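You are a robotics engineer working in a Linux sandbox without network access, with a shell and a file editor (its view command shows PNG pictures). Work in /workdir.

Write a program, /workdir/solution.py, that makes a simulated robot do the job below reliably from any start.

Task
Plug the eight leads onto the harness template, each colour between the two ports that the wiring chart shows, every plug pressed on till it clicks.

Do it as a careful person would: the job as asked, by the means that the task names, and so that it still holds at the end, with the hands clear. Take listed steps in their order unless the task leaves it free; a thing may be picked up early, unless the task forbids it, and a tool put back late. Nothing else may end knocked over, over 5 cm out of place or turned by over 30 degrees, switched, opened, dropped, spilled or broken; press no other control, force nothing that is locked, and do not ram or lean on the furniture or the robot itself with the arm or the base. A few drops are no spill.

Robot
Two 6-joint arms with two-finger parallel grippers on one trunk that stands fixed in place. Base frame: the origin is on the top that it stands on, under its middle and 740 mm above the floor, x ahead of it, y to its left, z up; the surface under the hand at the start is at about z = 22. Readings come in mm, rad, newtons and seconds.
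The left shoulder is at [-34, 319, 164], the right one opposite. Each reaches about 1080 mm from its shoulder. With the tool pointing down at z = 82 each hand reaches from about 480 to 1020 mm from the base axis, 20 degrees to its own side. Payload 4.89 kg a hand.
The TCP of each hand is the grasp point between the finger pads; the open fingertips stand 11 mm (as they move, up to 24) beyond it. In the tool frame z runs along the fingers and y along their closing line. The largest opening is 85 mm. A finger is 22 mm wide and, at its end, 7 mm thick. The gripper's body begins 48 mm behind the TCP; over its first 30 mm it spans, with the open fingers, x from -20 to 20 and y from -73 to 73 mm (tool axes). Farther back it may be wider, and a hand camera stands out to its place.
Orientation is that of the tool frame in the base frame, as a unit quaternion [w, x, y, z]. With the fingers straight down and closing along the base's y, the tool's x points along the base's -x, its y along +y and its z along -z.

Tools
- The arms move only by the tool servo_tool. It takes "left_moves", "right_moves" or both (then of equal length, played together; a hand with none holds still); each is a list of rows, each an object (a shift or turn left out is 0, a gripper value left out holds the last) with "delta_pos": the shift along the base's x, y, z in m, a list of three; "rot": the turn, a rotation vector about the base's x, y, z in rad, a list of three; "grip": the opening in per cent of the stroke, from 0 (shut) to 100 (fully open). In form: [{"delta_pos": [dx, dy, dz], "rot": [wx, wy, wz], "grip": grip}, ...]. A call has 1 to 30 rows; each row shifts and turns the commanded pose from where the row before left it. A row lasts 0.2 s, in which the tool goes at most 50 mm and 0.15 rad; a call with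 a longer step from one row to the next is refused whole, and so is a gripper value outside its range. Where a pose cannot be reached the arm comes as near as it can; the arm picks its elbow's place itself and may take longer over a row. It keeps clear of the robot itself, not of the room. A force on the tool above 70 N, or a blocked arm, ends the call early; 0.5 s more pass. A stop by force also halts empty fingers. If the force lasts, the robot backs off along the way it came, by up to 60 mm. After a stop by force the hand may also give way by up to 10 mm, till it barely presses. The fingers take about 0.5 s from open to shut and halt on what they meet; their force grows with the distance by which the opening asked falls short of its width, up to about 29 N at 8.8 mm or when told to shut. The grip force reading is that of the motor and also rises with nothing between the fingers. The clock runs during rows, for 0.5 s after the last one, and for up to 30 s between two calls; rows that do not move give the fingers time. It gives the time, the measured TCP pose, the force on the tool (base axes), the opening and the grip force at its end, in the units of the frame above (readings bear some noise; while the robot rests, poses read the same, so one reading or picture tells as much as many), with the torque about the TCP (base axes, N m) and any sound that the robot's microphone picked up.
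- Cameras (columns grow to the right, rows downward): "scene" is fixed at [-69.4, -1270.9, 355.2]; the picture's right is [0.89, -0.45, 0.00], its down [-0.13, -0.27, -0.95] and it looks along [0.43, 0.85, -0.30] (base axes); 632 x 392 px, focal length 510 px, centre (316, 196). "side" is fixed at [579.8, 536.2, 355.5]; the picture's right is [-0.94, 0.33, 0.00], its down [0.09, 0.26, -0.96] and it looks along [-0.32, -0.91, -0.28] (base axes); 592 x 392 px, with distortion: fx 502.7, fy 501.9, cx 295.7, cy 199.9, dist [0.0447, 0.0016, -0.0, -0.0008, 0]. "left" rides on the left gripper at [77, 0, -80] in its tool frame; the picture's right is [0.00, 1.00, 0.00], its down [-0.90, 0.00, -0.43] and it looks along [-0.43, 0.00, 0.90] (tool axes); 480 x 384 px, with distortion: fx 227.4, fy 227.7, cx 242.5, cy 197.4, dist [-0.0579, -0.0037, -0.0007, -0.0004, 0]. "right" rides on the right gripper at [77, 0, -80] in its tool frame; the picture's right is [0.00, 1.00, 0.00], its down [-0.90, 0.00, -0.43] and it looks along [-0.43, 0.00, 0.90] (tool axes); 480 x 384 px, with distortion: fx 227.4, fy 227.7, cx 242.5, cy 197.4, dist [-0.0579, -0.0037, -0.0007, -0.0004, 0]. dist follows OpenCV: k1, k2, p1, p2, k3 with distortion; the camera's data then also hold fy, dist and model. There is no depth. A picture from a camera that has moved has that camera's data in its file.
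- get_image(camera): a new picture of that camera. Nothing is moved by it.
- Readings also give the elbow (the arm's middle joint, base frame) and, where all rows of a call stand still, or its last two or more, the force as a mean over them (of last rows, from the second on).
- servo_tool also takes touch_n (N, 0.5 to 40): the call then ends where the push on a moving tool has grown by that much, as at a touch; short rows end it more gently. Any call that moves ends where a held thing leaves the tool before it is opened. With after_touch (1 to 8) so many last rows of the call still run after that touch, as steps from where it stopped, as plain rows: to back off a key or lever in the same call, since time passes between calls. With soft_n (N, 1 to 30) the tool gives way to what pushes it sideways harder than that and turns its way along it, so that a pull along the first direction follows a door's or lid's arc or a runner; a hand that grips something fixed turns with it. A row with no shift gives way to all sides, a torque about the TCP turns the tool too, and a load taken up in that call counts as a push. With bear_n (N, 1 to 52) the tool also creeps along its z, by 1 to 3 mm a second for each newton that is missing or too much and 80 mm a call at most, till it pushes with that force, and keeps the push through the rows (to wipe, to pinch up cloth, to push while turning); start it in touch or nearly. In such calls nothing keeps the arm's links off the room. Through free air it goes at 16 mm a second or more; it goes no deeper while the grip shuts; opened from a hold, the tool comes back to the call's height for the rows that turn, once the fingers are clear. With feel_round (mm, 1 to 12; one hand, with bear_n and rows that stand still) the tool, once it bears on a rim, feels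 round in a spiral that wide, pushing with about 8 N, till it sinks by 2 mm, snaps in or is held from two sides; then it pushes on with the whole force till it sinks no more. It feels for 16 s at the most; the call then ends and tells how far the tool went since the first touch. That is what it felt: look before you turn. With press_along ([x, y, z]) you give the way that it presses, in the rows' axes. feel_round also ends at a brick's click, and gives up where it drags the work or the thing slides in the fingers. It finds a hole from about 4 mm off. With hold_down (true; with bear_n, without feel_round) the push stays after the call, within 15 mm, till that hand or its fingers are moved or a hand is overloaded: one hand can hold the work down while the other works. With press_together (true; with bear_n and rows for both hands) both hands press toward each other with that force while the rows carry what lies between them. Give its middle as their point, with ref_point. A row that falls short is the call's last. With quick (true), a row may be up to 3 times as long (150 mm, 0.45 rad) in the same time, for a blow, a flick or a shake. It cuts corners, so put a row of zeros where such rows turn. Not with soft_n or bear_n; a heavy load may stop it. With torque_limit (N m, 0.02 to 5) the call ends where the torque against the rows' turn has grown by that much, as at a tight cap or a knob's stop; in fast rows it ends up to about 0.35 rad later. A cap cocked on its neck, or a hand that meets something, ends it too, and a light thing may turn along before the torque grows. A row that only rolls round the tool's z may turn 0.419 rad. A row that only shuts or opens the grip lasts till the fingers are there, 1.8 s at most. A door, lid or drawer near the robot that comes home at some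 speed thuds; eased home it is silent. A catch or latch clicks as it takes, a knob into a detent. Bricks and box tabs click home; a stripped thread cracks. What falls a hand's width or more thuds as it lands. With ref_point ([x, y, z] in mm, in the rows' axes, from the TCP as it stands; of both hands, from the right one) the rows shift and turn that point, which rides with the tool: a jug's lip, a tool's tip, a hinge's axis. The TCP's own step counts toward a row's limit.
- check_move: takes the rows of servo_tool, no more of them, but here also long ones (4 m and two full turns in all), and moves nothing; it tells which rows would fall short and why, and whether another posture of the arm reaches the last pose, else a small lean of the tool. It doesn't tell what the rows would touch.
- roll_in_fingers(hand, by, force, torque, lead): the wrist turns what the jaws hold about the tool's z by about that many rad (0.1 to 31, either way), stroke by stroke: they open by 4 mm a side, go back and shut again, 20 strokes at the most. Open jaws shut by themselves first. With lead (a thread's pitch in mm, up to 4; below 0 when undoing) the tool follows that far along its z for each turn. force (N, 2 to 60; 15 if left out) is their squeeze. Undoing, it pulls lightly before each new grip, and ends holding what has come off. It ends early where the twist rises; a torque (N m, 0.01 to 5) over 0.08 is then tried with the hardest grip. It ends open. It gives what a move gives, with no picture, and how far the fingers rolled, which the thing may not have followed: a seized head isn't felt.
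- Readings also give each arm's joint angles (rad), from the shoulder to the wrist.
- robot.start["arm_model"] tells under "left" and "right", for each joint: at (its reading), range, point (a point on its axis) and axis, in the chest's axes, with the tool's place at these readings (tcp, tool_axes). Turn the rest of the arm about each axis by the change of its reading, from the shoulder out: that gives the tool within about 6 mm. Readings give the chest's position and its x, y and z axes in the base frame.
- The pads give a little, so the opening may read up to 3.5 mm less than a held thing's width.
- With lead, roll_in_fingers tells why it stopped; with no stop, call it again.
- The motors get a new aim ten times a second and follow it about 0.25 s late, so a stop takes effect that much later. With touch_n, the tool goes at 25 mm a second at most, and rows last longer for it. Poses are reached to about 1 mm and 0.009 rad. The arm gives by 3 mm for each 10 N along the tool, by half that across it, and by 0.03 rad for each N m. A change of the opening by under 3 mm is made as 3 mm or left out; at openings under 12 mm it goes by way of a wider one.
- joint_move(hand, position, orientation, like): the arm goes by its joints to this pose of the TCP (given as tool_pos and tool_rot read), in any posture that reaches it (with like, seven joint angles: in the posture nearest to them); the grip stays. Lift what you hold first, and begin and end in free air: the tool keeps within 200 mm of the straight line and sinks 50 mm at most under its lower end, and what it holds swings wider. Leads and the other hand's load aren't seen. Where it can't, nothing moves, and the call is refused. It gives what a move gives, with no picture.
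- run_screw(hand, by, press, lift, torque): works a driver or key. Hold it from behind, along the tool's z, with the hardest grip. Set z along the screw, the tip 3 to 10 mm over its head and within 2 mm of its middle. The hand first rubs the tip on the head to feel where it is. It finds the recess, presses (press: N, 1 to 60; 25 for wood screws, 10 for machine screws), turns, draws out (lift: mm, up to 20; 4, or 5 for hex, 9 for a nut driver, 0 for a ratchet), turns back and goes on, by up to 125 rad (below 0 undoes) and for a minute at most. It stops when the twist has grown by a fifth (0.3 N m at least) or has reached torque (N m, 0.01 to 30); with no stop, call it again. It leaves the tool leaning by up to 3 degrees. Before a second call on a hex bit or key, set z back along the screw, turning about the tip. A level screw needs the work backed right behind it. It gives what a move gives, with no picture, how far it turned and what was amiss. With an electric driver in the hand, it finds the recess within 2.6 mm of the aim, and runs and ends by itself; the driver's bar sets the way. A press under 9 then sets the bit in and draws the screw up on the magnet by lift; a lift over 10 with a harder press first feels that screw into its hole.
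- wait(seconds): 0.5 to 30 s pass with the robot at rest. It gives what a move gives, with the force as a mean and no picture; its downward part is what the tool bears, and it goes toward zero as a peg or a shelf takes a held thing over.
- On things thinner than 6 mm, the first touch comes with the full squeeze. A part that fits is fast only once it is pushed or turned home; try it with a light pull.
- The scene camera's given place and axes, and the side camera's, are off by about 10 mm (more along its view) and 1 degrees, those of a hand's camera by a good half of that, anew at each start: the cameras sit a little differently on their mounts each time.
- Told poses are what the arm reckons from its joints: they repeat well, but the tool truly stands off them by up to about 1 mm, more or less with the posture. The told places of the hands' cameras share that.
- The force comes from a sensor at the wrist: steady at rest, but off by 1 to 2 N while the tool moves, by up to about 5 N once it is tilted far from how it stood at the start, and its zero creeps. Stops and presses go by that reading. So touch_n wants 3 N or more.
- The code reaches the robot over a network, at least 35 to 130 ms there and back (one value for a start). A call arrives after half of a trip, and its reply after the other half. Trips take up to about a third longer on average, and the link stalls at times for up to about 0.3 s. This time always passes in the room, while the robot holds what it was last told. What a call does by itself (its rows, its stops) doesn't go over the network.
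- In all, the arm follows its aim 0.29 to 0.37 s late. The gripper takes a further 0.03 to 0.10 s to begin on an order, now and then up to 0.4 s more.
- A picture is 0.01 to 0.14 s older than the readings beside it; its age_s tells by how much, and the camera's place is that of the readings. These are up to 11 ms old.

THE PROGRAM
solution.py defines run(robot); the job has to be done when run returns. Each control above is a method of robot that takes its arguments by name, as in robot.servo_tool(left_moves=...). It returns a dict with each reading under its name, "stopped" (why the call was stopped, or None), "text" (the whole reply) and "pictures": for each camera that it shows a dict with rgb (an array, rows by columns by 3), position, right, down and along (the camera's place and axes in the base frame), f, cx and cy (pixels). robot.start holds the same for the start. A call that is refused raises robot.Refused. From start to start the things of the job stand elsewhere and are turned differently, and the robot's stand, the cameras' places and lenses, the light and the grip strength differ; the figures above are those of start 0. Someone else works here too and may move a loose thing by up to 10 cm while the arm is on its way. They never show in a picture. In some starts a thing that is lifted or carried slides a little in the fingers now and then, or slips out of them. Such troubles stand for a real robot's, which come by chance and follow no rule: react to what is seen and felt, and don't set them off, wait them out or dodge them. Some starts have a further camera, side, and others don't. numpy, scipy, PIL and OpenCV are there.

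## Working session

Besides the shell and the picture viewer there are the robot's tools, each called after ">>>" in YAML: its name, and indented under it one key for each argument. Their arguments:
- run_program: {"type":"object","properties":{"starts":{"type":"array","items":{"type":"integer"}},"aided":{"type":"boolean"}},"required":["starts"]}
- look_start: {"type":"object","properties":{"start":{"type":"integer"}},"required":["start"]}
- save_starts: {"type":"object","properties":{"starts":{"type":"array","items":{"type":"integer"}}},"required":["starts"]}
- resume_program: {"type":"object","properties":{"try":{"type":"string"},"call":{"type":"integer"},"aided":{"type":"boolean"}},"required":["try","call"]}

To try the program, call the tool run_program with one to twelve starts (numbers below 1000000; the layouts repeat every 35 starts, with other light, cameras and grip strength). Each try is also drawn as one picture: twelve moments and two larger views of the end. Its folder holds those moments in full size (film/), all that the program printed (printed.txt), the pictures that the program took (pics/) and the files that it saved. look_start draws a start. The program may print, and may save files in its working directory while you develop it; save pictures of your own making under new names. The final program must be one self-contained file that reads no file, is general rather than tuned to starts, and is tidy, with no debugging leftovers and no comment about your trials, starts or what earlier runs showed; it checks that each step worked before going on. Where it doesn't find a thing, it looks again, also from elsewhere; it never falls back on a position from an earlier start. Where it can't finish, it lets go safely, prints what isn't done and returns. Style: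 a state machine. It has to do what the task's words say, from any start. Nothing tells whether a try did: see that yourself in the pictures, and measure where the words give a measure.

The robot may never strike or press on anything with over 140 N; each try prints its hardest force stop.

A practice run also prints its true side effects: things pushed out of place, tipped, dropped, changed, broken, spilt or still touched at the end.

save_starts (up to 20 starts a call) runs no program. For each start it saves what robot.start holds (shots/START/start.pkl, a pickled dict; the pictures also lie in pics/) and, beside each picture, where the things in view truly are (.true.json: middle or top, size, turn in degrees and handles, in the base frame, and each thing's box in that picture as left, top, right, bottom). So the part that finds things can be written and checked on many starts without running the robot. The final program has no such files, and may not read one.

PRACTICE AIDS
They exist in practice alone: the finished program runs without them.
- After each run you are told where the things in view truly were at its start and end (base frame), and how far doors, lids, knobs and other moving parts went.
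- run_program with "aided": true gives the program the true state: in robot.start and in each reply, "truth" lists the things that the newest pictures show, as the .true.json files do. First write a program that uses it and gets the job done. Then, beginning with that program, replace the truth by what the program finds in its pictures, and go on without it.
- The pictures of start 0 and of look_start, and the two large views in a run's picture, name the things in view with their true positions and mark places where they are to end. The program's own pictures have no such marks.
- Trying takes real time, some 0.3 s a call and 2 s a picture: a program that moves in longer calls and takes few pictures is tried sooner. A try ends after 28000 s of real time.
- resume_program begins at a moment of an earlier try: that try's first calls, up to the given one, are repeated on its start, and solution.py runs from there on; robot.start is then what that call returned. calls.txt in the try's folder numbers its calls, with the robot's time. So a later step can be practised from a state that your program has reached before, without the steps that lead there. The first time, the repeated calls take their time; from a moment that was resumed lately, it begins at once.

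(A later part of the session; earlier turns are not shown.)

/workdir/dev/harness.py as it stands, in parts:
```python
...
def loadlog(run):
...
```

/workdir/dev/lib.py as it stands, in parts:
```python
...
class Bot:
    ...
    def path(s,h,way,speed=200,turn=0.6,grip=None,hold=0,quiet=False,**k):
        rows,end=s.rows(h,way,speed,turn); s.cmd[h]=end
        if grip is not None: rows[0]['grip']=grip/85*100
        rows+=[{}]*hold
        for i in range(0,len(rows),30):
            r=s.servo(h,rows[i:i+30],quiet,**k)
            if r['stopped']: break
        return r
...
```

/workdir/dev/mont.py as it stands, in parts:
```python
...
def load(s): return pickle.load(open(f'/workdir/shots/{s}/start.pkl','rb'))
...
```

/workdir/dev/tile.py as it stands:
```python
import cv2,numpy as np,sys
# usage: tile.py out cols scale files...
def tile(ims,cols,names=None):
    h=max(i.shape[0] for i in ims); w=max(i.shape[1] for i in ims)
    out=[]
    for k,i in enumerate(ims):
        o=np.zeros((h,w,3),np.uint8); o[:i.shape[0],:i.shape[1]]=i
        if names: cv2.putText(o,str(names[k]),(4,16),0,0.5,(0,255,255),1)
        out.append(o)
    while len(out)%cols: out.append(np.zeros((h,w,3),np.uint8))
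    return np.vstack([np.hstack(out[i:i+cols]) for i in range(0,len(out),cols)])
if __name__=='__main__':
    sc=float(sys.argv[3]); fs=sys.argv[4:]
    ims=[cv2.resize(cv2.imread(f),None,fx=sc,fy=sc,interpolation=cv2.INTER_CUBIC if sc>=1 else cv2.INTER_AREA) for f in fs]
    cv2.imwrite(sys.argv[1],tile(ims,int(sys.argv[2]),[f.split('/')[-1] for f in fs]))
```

```bash
cd /workdir/dev; cat pv.py zv.py tr.py; python tr.py 017_38:37:62 017_42:41:64
```

```text
import sys,cv2,numpy as np
from harness import loadlog
from tile import tile
# usage: pv.py run:n,n,n run:n ... (nearest picture at or after n)
ims=[]
for a in sys.argv[1:]:
    run,ns=a.split(':'); L,P=loadlog('../runs/'+run)
    for n in ns.split(','):
        n=min([k for k in P.order if k>=int(n)] or [P.order[-1]]); im=P[n]['rgb'][:,:,::-1].copy()
        cv2.putText(im,f'{run[4:]} {n}',(3,14),0,0.5,(0,255,255),1); ims.append(im)
cv2.imwrite('a.png',tile(ims,3))
import sys,cv2,numpy as np,core
from harness import loadlog
from tile import tile
# usage: zv.py half run:x,y,z:n,n,n
half=float(sys.argv[1]); ims=[]
for a in sys.argv[2:]:
    run,p,ns=a.split(':'); L,P=loadlog('../runs/'+run); p=np.array(p.split(','),float)
    mount=[e[2][1] for e in L if e[0]=='cal'][0]
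    for n in ns.split(','):
        n=min([k for k in P.order if k>=int(n)] or [P.order[-1]]); v=core.View(P[n],mount)
        c=v.project(p); r=half*227/np.linalg.norm(p-v.eye); s=150/r
        im=cv2.warpAffine(P[n]['rgb'][:,:,::-1].copy(),np.array([[s,0,150-s*c[0]],[0,s,150-s*c[1]]]),(300,300),flags=cv2.INTER_CUBIC)
        cv2.putText(im,f'{run[4:]} {n}',(3,14),0,0.5,(0,255,255),1); ims.append(im)
cv2.imwrite('a.png',tile(ims,5))
import sys,re
for a in sys.argv[1:]:
    run,lo,hi=a.split(':'); n=0; print('--',a)
    for l in open(f'/workdir/runs/{run.replace("_","_start")}/trace.txt'):
        if l[0].isdigit(): n=int(l.split()[0])
        if int(lo)<=n<=int(hi) and not l.strip().endswith('pic') and not l.startswith(('# ==','# snap','# opt')):
            l=re.sub(r"\[?'stops so far[^']*'\]?|\(right hand\)|'press_along': \[0, 0, -1\]|the force on the tool|\(the readings[^)]*\)",'',l)
            l=re.sub(r'^(\d+) [\d.]+ ',r'\1 ',l); l=re.sub(r'M \[[^]]*\] ','',l); l=re.sub(r'(\.\d)\d+',r'\1',l)
            print(re.sub(' +',' ',l).strip()[:170])
-- 017_38:37:62
38 13 [322.5, -281.6, 112.4] F [0.8, -0.6, 0.0] op 85.2 0.2
# whole 0.7
40 2 [332.5, -294.5, 88.3] F [0.2, 0.8, -0.1] op 85.2 0.1
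42 5 [475.2, -218.4, 88.1] F [0.3, 0.4, 0.6] op 85.2 0.1
44 4 [390.2, -187.1, 82.6] F [0.7, 0.8, -0.2] op 85.2 0.1
# exam red [ 357.8 -175.2 11. ] [ 357.4 -176.2 11.8] t1 top3 stub165/1 m0.9 [(68, 1), (321, 89), (339, 91)]
46 3 [341.2, -244.8, 80.5] F [0.8, 1.1, 0.1] op 85.2 0.0
48 4 [239.2, -265.8, 113.3] F [0.2, 1.0, 0.1] op 85.2 0.0
50 6 [270.6, -375.5, 71.1] F [1.3, 0.0, 0.5] op 85.2 0.0
# exam red [ 221. -268.3 11. ] [ 221.8 -267.7 11.6] t0 top41 stub84/-0 m0.9 [(101, 0), (367, 90), (368, 91)]
# plan red grasp [ 352.6 -169.3 7.4 124.7 -15.3] op 36.0 beta -15.0 stub 24.2 cost 4.6 port battery yaw -151.3 astray -25.0 cost 5.9 spot [ 208. -685.1 0. ]
52 27 [356.2, -174.3, 65.7] F [0.2, 0.0, 0.9] op 36.3 0.1
53 7 {'touch_n': 6} [357.0, -175.1, 30.3] F [0.4, 0.0, 1.0] op 36.3 0.1
54 1 [357.0, -174.9, 30.6] F [0.6, -0.2, 1.0] op 15.6 34.2
56 2 {'touch_n': 7} [351.0, -175.0, 72.7] F [0.4, -0.1, -0.2] op 15.6 34.3
# layout 1 6 12.0
57 6 {'touch_n': 7} [314.2, -203.6, 180.1] F [-1.3, 0.0, -3.6] op 15.6 33.1 stopped in row 4 : TOUCH
# !! LAY_OUT red the cord is caught
# setting [ 349.2 -130.2 7.5 193.6 -15. ] from (array([ 357.4, -176.2, 11.8]), array([ 303. , -170.5, 0. ]))
59 4 {'touch_n': 7} [333.9, -169.6, 126.8] F [0.4, -0.1, 1.4] op 15.6 33.9
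60 5 {'touch_n': 7} [356.5, -128.4, 57.7] F [-0.3, 0.1, 1.3] op 15.6 34.0
61 9 {'touch_n': 3} [356.6, -128.4, 32.2] F [-0.2, 0.2, 1.1] op 15.6 34.6
# set at -1.5
-- 017_42:41:64
# whole 0.0
42 13 [294.7, -533.3, 149.5] F [-0.1, 0.3, 0.4] op 85.1 0.1
# whole 0.6
44 7 [272.3, -540.1, 81.5] F [0.1, 0.0, 1.0] op 85.1 0.1
46 7 [202.2, -540.3, 106.7] F [0.3, 0.8, 0.2] op 85.1 0.1
48 4 [214.7, -644.0, 81.1] F [0.4, 0.9, 0.7] op 85.1 0.1
# exam blue [ 148.6 -559.3 11. ] [ 150. -560.5 12.3] t1 top-57 stub32/-0 m0.9 [(134, 1), (315, 92), (333, 89)]
50 7 [448.5, -653.4, 96.0] F [-0.3, 0.1, -0.2] op 85.1 0.1
52 3 [523.4, -675.5, 80.9] F [-0.3, 0.7, 0.1] op 85.1 0.0
54 11 [496.9, -611.8, 114.3] F [-0.2, -0.9, 0.8] op 85.1 0.1
# exam blue [ 438. -583.7 11. ] [ 437.4 -584.2 12.9] t2 top9 stub141/1 m0.8 [(187, 2), (359, 90), (389, 91)]
# plan blue grasp [ 142.4 -562.1 12.4 11.9 45.4] op 30.0 beta 45.0 stub 20.0 cost 2.9 port switch b yaw -14.5 astray 0.0 cost 3.6 spot [483.1 -69.8 0. ]
56 17 [158.7, -558.1, 65.0] F [0.5, 0.9, 0.4] op 30.4 0.1
57 8 {'touch_n': 6} [160.6, -559.2, 29.3] F [0.7, 1.1, 0.7] op 30.4 0.0
58 1 [160.7, -559.1, 29.3] F [0.8, 1.2, 0.9] op 16.0 36.3
60 2 {'touch_n': 7} [165.1, -555.9, 71.5] F [0.6, 1.0, -0.1] op 16.0 36.7
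# layout 1 6 56.0
61 10 {'touch_n': 7} [264.8, -565.2, 257.3] F [0.4, 0.9, -1.8] op 15.6 36.9 stopped in row 5 : TOUCH
# !! LAY_OUT blue the cord is caught
# setting [ 167.4 -696.6 12. 31.4 45. ] from (array([ 150. , -560.5, 12.3]), array([ 198. , -533.5, 0. ]))
63 6 {'touch_n': 7} [181.9, -687.6, 53.7] F [1.0, 0.7, 0.6] op 15.6 36.9
64 9 {'touch_n': 3} [181.9, -687.5, 30.7] F [0.7, -0.1, 1.9] op 15.6 36.9 stopped in row 9 : TOUCH
# set at 1.6
```

```bash
cd /workdir/dev; python pv.py 017_start38:39,58,86,112 017_start42:41,43,62,108,145
```

```text
(no output)
```

View /workdir/dev/a.png

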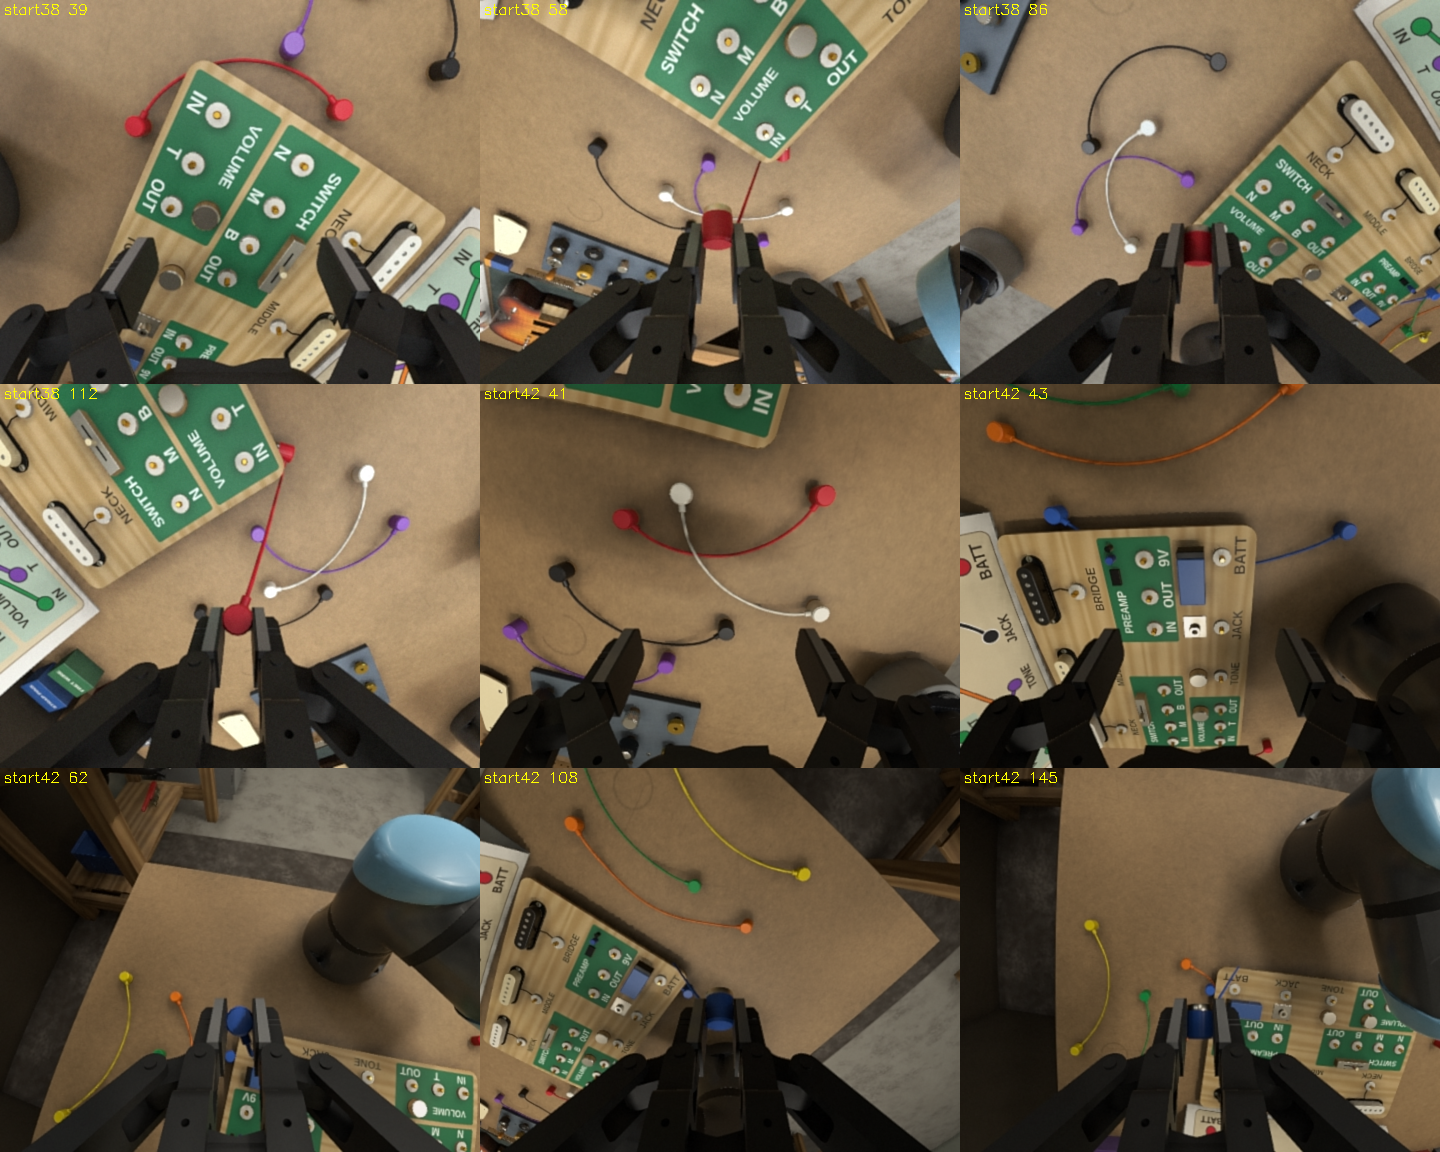

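```bash
cd /workdir; ls runs/017_start38 runs/017_start38/film runs/017_start38/pics | head -40; ls shots | tr '\n' ' '; python - <<'E'
import cv2,glob,numpy as np,json,sys
sys.path.insert(0,'dev')
from tile import tile
ims=[]
for s in (3,7):
  for cam in ('side','scene'):
    f=glob.glob(f'shots/{s}/pics/*{cam}.png')
    if not f: continue
    im=cv2.imread(f[0]); j=json.load(open(f[0].replace('.png','.json')))
    R=np.array([j['right'],j['down'],j['along']]); c=R@(np.array([340,-385,15])-j['position']); u=c[:2]/c[2]*j['f']+[j['cx'],j['cy']]
    r=260*j['f']/c[2]; k=700/r
    ims.append(cv2.warpAffine(im,np.array([[k,0,700-k*u[0]],[0,k,220-k*u[1]]]),(1400,440),flags=cv2.INTER_CUBIC))
cv2.imwrite('dev/a.png',np.vstack(ims))
E
```

```text
runs/017_start38:
calls.txt
film
film.png
log.pkl
pics
printed.txt
solution.py
trace.txt

runs/017_start38/film:
00_0s.png
01_54s.png
02_103s.png
03_177s.png
04_282s.png
05_444s.png
06_624s.png
07_817s.png
08_1010s.png
09_1243s.png
10_1543s.png
11_1802s.png

runs/017_start38/pics:
000_left.json
000_left.png
000_right.json
000_right.png
000_scene.json
000_scene.png
000_side.json
000_side.png
004_right.json
004_right.png
006_right.json
006_right.png
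009_right.json
009_right.png
011_right.json
0 1 10 11 12 13 14 15 16 17 18 19 2 3 4 5 6 7 8 9 
```

View /workdir/dev/a.png

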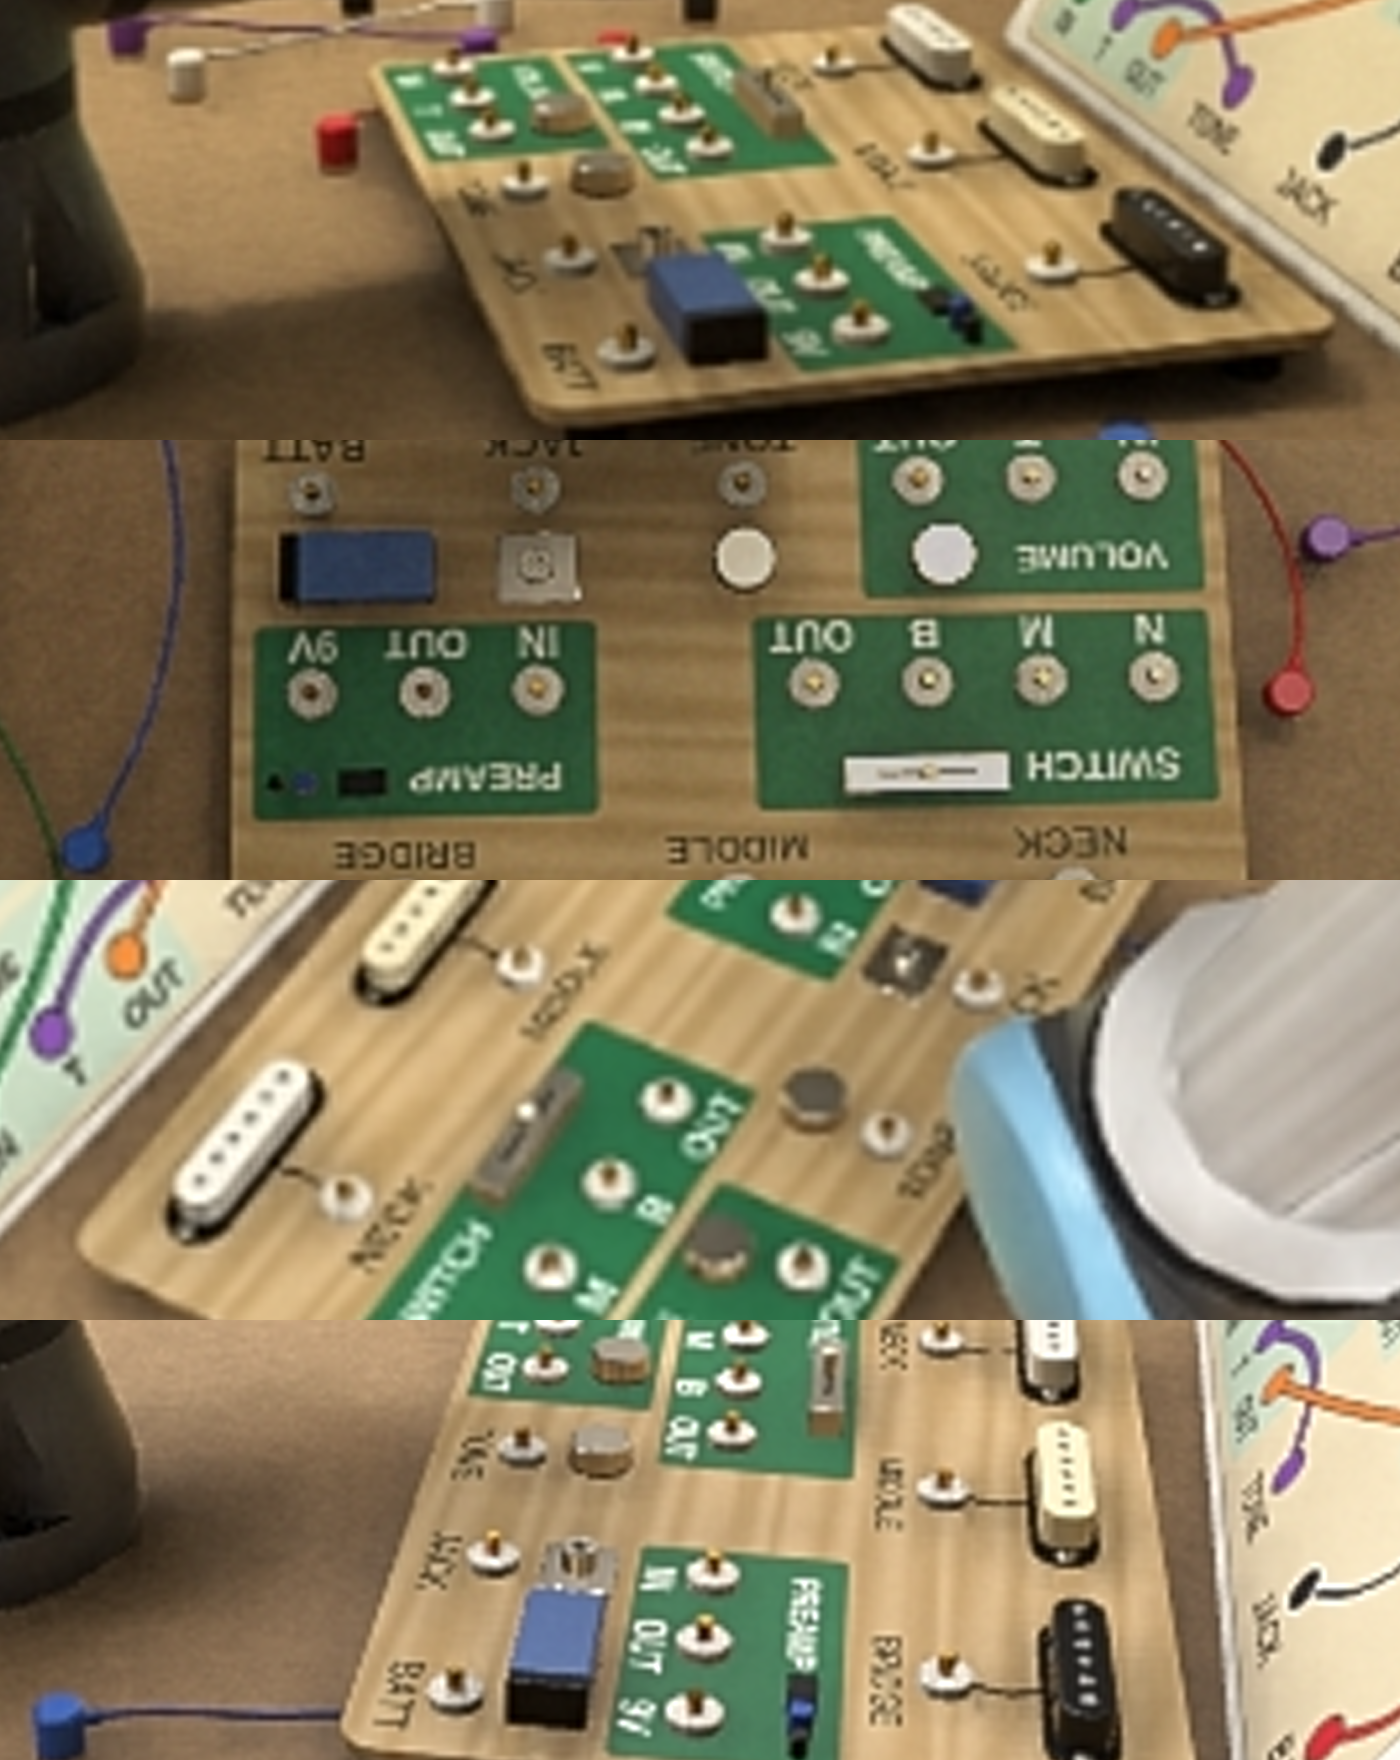

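```bash
cd /workdir/dev; python - <<'E'
import cv2,glob,numpy as np
from tile import tile
fs=sorted(glob.glob('../runs/017_start47/film/*.png'))[:6]
ims=[]
for f in fs:
    im=cv2.imread(f); im=cv2.resize(im,(640,int(640*im.shape[0]/im.shape[1]))); cv2.putText(im,f[-14:],(3,14),0,0.5,(0,255,255),1); ims.append(im)
cv2.imwrite('a.png',tile(ims,2))
E
grep -n "^# \(plan\|setting\|!!\)" ../runs/017_start47/trace.txt | head -40 | cut -c1-170
```

```text
74:# plan blue grasp [ 484.2 -590.3    8.9  108.3  -37.1] op 36.0 beta 55.0 stub 102.59 cost 10.82
84:# setting [ 436.5 -662.1   12.3  -13.1   55. ] from (array([ 484.1, -590. ,    8.5]), array([ 436.5, -619. ,    0. ]))
108:# plan blue grasp [ 439.  -662.3    4.7  105.2   -0.8] op 30.0 beta 0.0 stub -0.0 cost -0.0 port switch b yaw 5.64 astray 0.0 cost 0.94 spot [500.1 -80.8   0. ]
155:# plan blue grasp [ 517.8 -202.3   15.7    4.6  -15.5] op 36.0 beta -15.0 stub -65.0 cost 6.23
165:# setting [ 421.8 -130.2   15.4    4.   -15. ] from (array([ 518.7, -202.2,   12.3]), array([ 465. , -206.5,    0. ]))
185:# plan blue grasp [ 427.1 -133.1    4.5  153.1   -0.1] op 30.0 beta -0.0 stub 0.0 cost -0.0 port bridge yaw 26.16 astray -12.0 cost 0.12 spot None
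195:# !! BRING blue the cord is caught
200:# setting [415.2 -97.1   4.5 187.2  -0. ] from (array([ 427.2, -133.1,   12. ]), array([ 385.5, -167.5,    0. ]))
221:# plan blue grasp [408.4 -95.7   5.2 131.7  -0.3] op 30.0 beta 0.0 stub -180.0 cost -0.1 port bridge yaw -153.84 astray -12.0 cost 0.02 spot None
231:# !! BRING blue the cord is caught
236:# setting [408.4 -95.7   4.   61.5   0. ] from (array([408.4, -95.7,  13.2]), array([ 382.5, -143.5,    0. ]))
257:# plan blue grasp [412.9 -92.   16.9 -25.3  31.6] op 36.0 beta -0.0 stub -56.85 cost 5.44
262:# !! PICK blue the fingers are empty
282:# plan blue grasp [ 368.  -406.3   25.2    0.     0. ] op 36.0 beta 0.0 stub -0.0 cost 0.72
291:# setting [ 483.5  -71.     2.6 -109.     0. ] from (array([483.5, -71. ,   0. ]), array([ 368. , -406.3,   34.6]))
314:# plan blue grasp [470.2 -73.4   7.1 110.9 -13.1] op 30.0 beta -15.0 stub -180.0 cost 0.46 port bridge yaw -141.84 astray 0.0 cost 0.46 spot None
345:# !! PRESS blue the plug did not click
363:# plan blue grasp [ 441.5 -509.8   27.2    0.     0. ] op 36.0 beta 0.0 stub -0.0 cost 0.0
372:# setting [448.5 -55.1   2.  -90.9   0. ] from (array([448.5, -55.1,   0. ]), array([ 441.5, -509.8,   38.6]))
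375:# !! SET_ASIDE blue the cord is caught
394:# plan blue grasp [ 461.8 -171.5   10.   -35.3  -39.2] op 36.0 beta 60.0 stub 104.84 cost 10.94
403:# setting [ 402.1 -112.1   12.2  -87.2   60. ] from (array([ 462.1, -171.7,    9.6]), array([ 498., -199.,    0.]))
406:# !! SET_ASIDE blue the cord is caught
425:# plan blue grasp [ 434.9 -157.     9.2  -74.3  -36.6] op 36.0 beta 55.0 stub 106.31 cost 8.5
434:# setting [ 410.9 -133.7   12.3  -96.9   55. ] from (array([ 434.9, -157.3,    8.8]), array([ 465., -199.,    0.]))
438:# !! SET_ASIDE blue the cord is caught
457:# plan blue grasp [ 425.3 -144.7   11.6 -123.2  -32.8] op 36.0 beta 45.0 stub 112.87 cost 7.26
466:# setting [ 424.9 -121.1   12.4 -146.3   45. ] from (array([ 425.2, -144.9,   11.1]), array([ 459. , -188.5,    0. ]))
488:# plan blue grasp [ 434.7 -135.9    3.2  113.9    0. ] op 36.0 beta 0.0 stub -180.51 cost 0.96
498:# setting [ 398.7 -111.9    2.9  129.8    0. ] from (array([ 434.7, -135.9,    8.5]), array([ 459. , -185.5,    0. ]))
500:# !! SET_ASIDE blue the cord is caught
519:# plan blue grasp [ 429.4 -143.9    9.5 -139.1  -36.7] op 36.0 beta 55.0 stub 97.37 cost 8.5 port bridge yaw -84.21 astray -25.0 cost 14.45 spot None
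549:# !! PLUG_IN blue the plug does not find its pin
554:# setting [ 428.8 -108.3   12.3 -135.1   55. ] from (array([ 429.1, -144. ,    9.1]), array([ 462. , -188.5,    0. ]))
558:# !! SET_ASIDE blue the cord is caught
575:# plan red grasp [ 191.  -186.6    4.9   73.    -0.6] op 30.0 beta 0.0 stub -20.0 cost 0.74 port preamp 9v yaw -32.95 astray 25.0 cost 1.99 spot [ 410.  -691.2    0. 
612:# plan red grasp [ 422.7 -689.2    7.4   52.3  -15. ] op 30.0 beta -15.0 stub 20.0 cost 1.1 port battery yaw -147.05 astray -25.0 cost 2.15 spot None
662:# plan white grasp [ 141.3 -234.     7.3   61.3   14.3] op 30.0 beta 15.0 stub 0.0 cost 0.39 port switch n yaw 75.41 astray 0.0 cost 0.79 spot [270.  -83.4   0. ]
699:# plan white grasp [ 293.7  -82.     9.9 -120.2  -39.4] op 36.0 beta 50.0 stub 78.24 cost 7.84
707:# !! PICK white the cord is caught
```

View /workdir/dev/a.png

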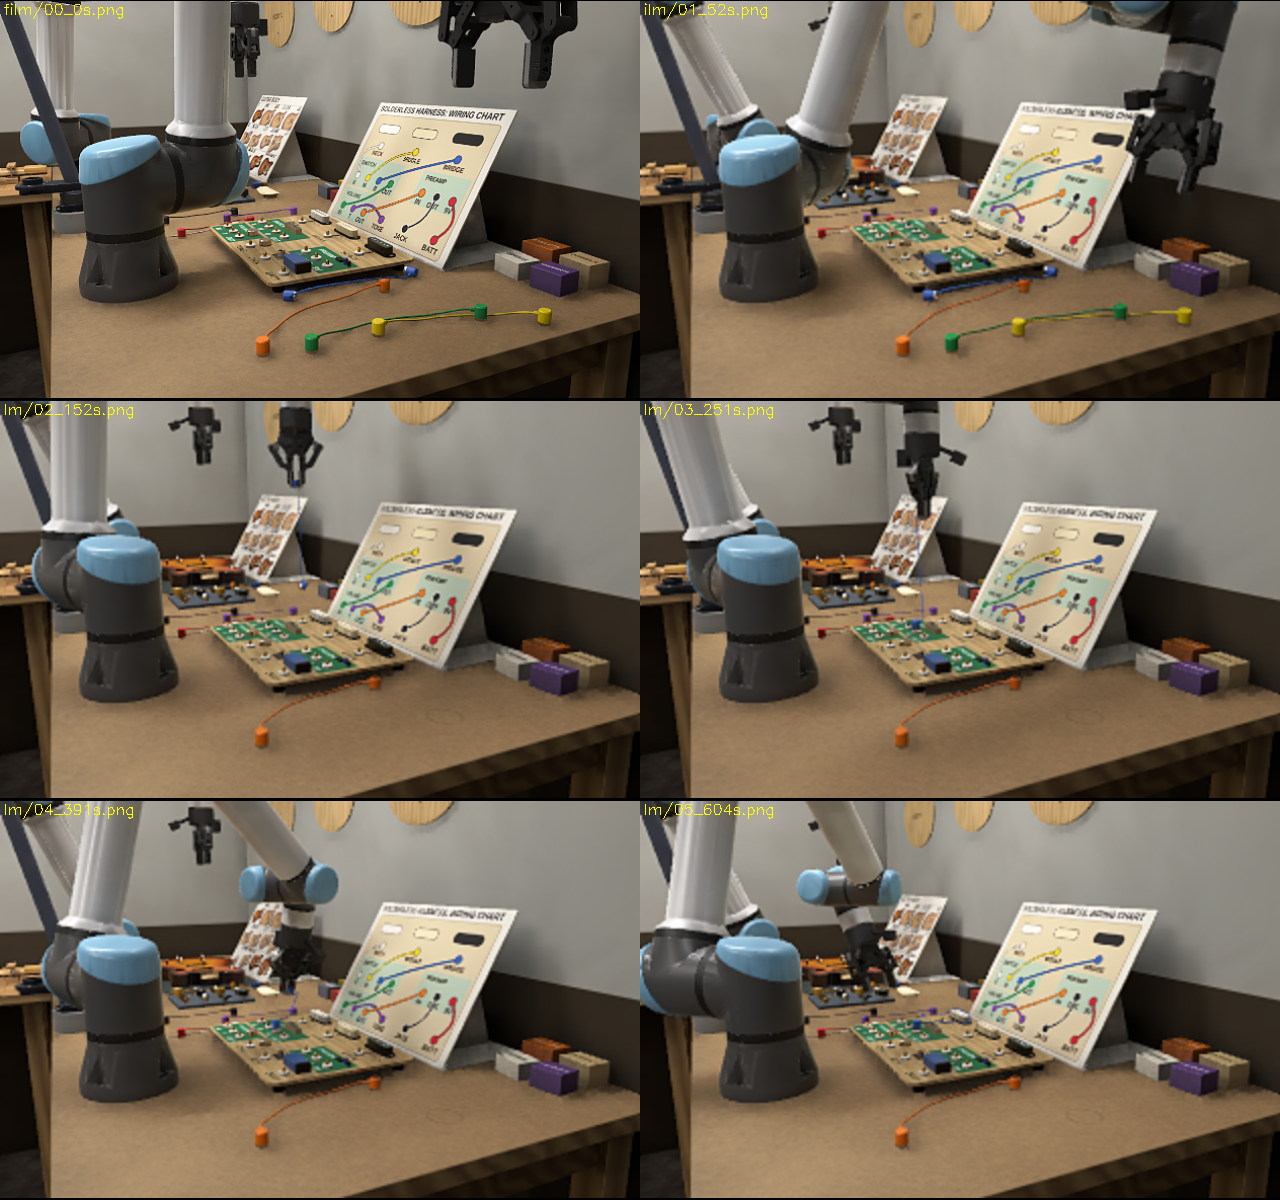

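```bash
cd /workdir/dev; python tr.py 017_47:41:92; python pv.py 017_start47:42,57,61,66,69,71,75,78,84
```

```text
-- 017_47:41:92
# whole 0.0
42 10 [364.3, -525.2, 112.9] F [0.3, 0.8, 0.1] op 85.2 0.1
# whole 0.5
44 2 [339.1, -513.2, 88.0] F [0.8, 0.1, 0.1] op 85.2 0.0
46 9 [260.4, -493.6, 82.0] F [0.3, -0.1, 0.0] op 85.2 0.0
48 5 [351.5, -633.6, 81.4] F [0.1, 0.4, 0.3] op 85.2 0.0
# exam blue [ 263.9 -592.9 11. ] [ 263.6 -595.1 8.8] t91 top146 stub56/-21 m0.8 [(323, 91), (444, 91), (463, 90)]
50 5 [449.3, -521.1, 95.5] F [-0.2, 0.1, -0.4] op 85.2 0.0
52 5 [565.3, -608.8, 96.2] F [-0.1, 0.1, -0.1] op 85.2 0.2
54 6 [511.8, -474.4, 81.6] F [-0.1, -0.6, 0.2] op 85.2 0.0
# exam blue [ 483.8 -591.2 11. ] [ 484.1 -590. 8.5] t92 top-62 stub-152/-13 m0.8 [(219, 92), (396, 92), (463, 90)]
# plan blue grasp [ 484.2 -590.3 8.9 108.3 -37.1] op 36.0 beta 55.0 stub 102.5 cost 10.8
56 15 [488.4, -604.2, 63.2] F [0.7, -0.8, 0.2] op 36.3 0.1
57 7 {'touch_n': 6} [489.1, -604.7, 27.8] F [0.4, -0.4, 0.9] op 36.3 0.2
58 1 [489.1, -604.8, 27.9] F [0.5, -0.8, 0.8] op 16.1 38.4
60 1 {'touch_n': 7} [489.4, -606.2, 30.0] F [0.7, -0.7, 0.1] op 16.1 37.9
61 2 {'touch_n': 7} [489.2, -605.9, 72.2] F [0.5, -0.9, -0.3] op 15.5 38.2
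# setting [ 436.5 -662.1 12.3 -13.1 55. ] from (array([ 484.1, -590. , 8.5]), array([ 436.5, -619. , 0. ]))
62 5 {'touch_n': 7} [449.1, -603.2, 105.3] F [0.5, -0.1, -0.4] op 15.5 38.3 ['heard: thud, thud, thud, thud']
63 4 {'touch_n': 7} [415.4, -600.4, 107.1] F [0.7, 0.2, -0.3] op 15.5 37.8
64 5 {'touch_n': 7} [425.6, -618.4, 105.6] F [-0.1, 0.4, -0.4] op 15.5 37.3
65 5 {'touch_n': 7} [449.0, -651.7, 100.4] F [-0.6, -0.5, 0.3] op 15.5 37.9
66 3 {'touch_n': 7} [456.5, -667.3, 51.4] F [0.5, -1.8, 1.0] op 15.5 37.9
67 9 {'touch_n': 3} [456.5, -667.2, 30.3] F [0.5, -1.4, 1.6] op 15.5 38.5 stopped in row 9 : TOUCH
# set at 4.0
69 1 [456.4, -667.2, 30.3] F [0.3, -1.1, 1.2] op 36.3 0.0
70 3 [456.3, -667.1, 62.4] F [0.2, -1.1, -0.1] op 36.3 0.1
71 17 [381.9, -567.6, 113.3] F [0.6, -0.5, 0.0] op 85.2 0.0
73 2 [401.8, -557.7, 87.2] F [0.1, 0.2, 0.0] op 85.2 0.1
75 4 [428.8, -623.3, 83.2] F [-0.1, 0.4, 0.1] op 85.2 0.1
77 4 [529.7, -614.8, 64.1] F [0.4, -0.3, -0.4] op 85.2 0.1
# exam blue [ 440.4 -662.5 11. ] [ 439.1 -662.4 12.2] t1 top-69 stub105/1 m0.9 [(138, 1), (341, 90), (386, 91)]
# plan blue grasp [ 439. -662.3 4.7 105.2 -0.8] op 30.0 beta 0.0 stub -0.0 cost -0.0 port switch b yaw 5.6 astray 0.0 cost 0.9 spot [500.1 -80.8 0. ]
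79 7 [438.8, -663.3, 64.0] F [0.4, 0.1, -0.1] op 30.4 0.0
80 8 {'touch_n': 6} [439.4, -663.1, 28.9] F [0.0, 0.2, 0.1] op 30.4 0.1
81 1 [439.4, -663.1, 28.9] F [0.1, 0.1, 0.3] op 16.1 38.0
83 2 {'touch_n': 7} [438.5, -657.0, 70.9] F [0.2, 0.2, -0.7] op 16.1 37.6
# layout 1 6 52.0
84 7 {'touch_n': 7} [438.0, -656.4, 405.9] F [0.6, 0.1, -0.9] op 16.1 37.9
85 27 [495.7, -86.5, 405.2] F [0.2, 0.1, -0.2] op 16.1 37.3
86 12 [496.7, -86.3, 327.6] F [0.3, 0.2, 0.0] op 16.1 38.2
87 8 {'touch_n': 7} [352.5, -313.4, 184.4] F [0.3, 0.0, 0.2] op 16.1 37.5
88 15 [352.6, -313.8, 92.2] F [0.4, -0.1, -0.1] op 16.1 37.9
90 5 {'touch_n': 5} [352.7, -314.1, 67.6] F [0.8, 0.3, -0.2] op 16.1 38.2
91 3 {'bear_n': 22.7, 'feel_round': 4, } [351.4, -312.5, 58.4] F [-0.9, 0.3, 8.2] op 16.1 38.1 stopped in row 3 : it sank and bears again, or is held from two sides ['the
# felt [-0.7 0.7 3. ] 0
92 1 [351.4, -312.5, 58.3] F [0.2, 0.1, 0.3] op 25.7 0.1
```

View /workdir/dev/a.png

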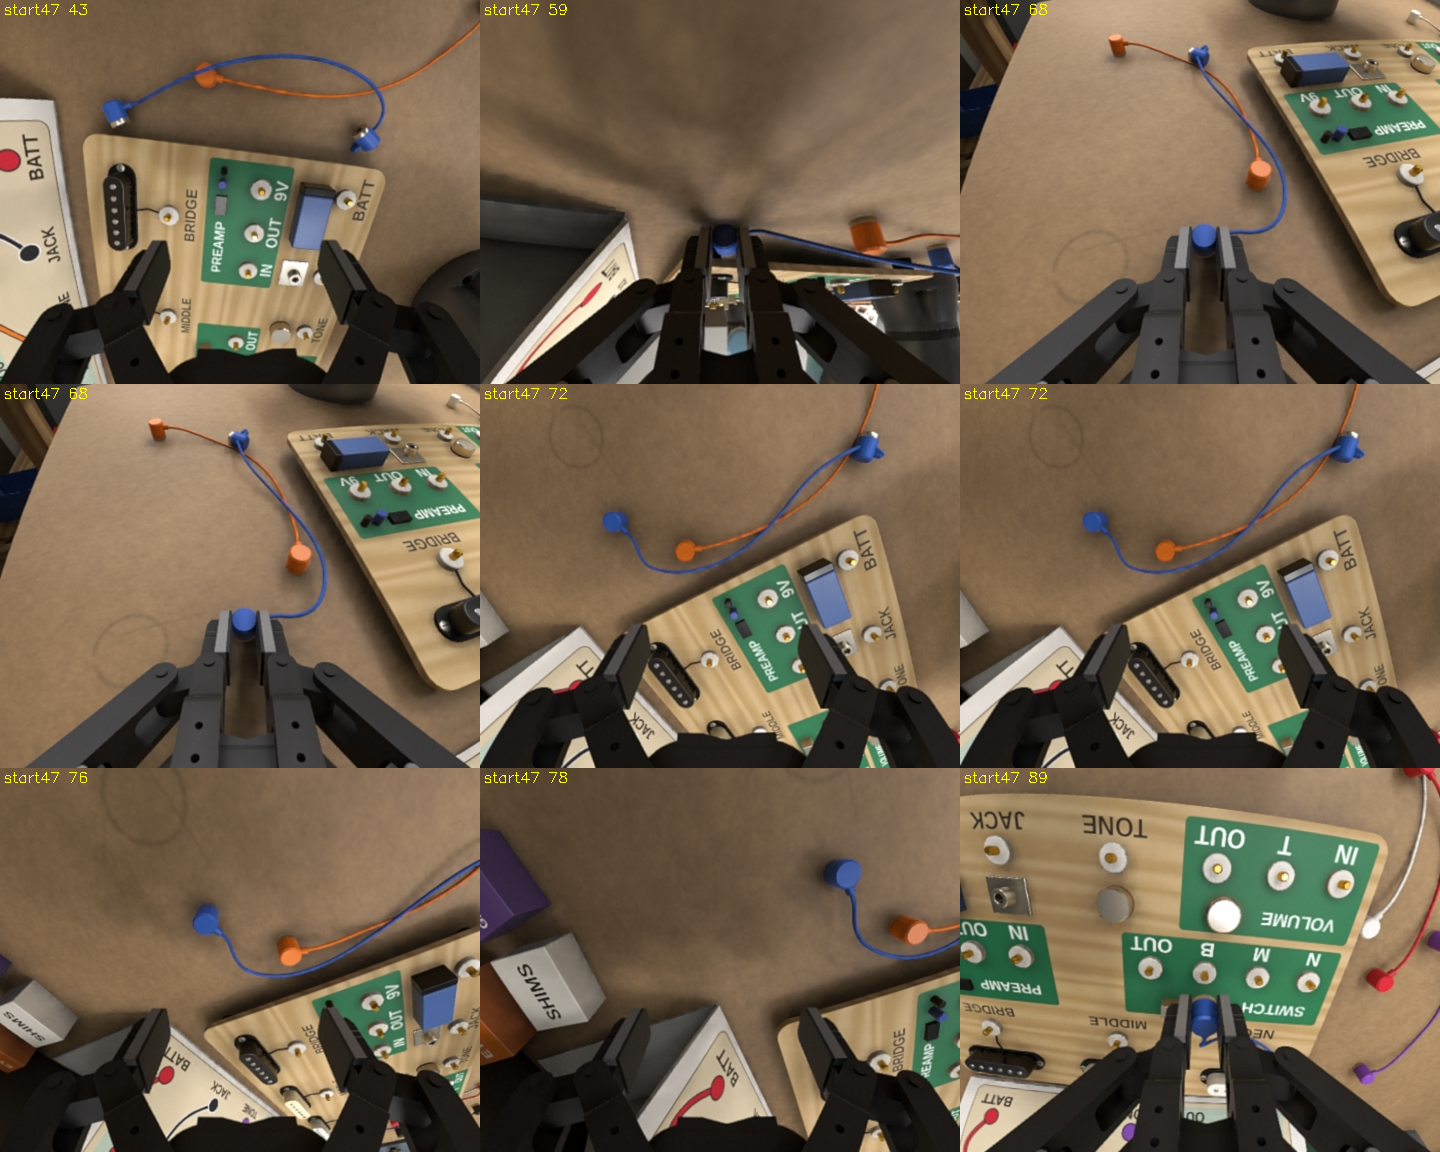

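```bash
cd /workdir/dev; python - <<'E'
from harness import loadlog
import numpy as np
L,P=loadlog('../runs/017_start47')
for e in L:
    if e[0]=='survey': print({k:np.round(v).tolist() for k,v in e[2][2].items()})
for n in P.order:
    if 28<n<70: print(n,[(t['name'],np.round(t.get('middle',t.get('top'))).tolist()) for t in P[n]['truth'] or [] if 'green' in t['name'] or 'yellow' in t['name']])
E
grep -c thud ../runs/01[567]*/trace.txt | grep -v ":0"; python pv.py 017_start47:33,35,37,45,47,49,51,53,55
```

```text
{'red': [[351.0, -155.0, 11.0], [191.0, -187.0, 11.0], [567.0, -524.0, 11.0]], 'orange': [[174.0, -729.0, 11.0], [411.0, -630.0, 11.0]], 'yellow': [[323.0, -748.0, 11.0], [536.0, -818.0, 11.0]], 'green': [[230.0, -749.0, 11.0], [470.0, -770.0, 11.0]], 'blue': [[263.0, -595.0, 11.0], [483.0, -590.0, 11.0]], 'purple': [[473.0, -114.0, 11.0], [310.0, -109.0, 11.0]], 'white': [[303.0, -192.0, 11.0], [144.0, -229.0, 11.0]], 'black': [[181.0, -62.0, 11.0], [346.0, -56.0, 11.0], [564.0, -427.0, 11.0]]}
../runs/015_start7/trace.txt:2
../runs/017_start46/trace.txt:1
../runs/017_start47/trace.txt:2AttributeError: 'NoneType' object has no attribute 'rint'

The above exception was the direct cause of the following exception:

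Traceback (most recent call last):
  File "<stdin>", line 7, in <module>
TypeError: loop of ufunc does not support argument 0 of type NoneType which has no callable rint method
```

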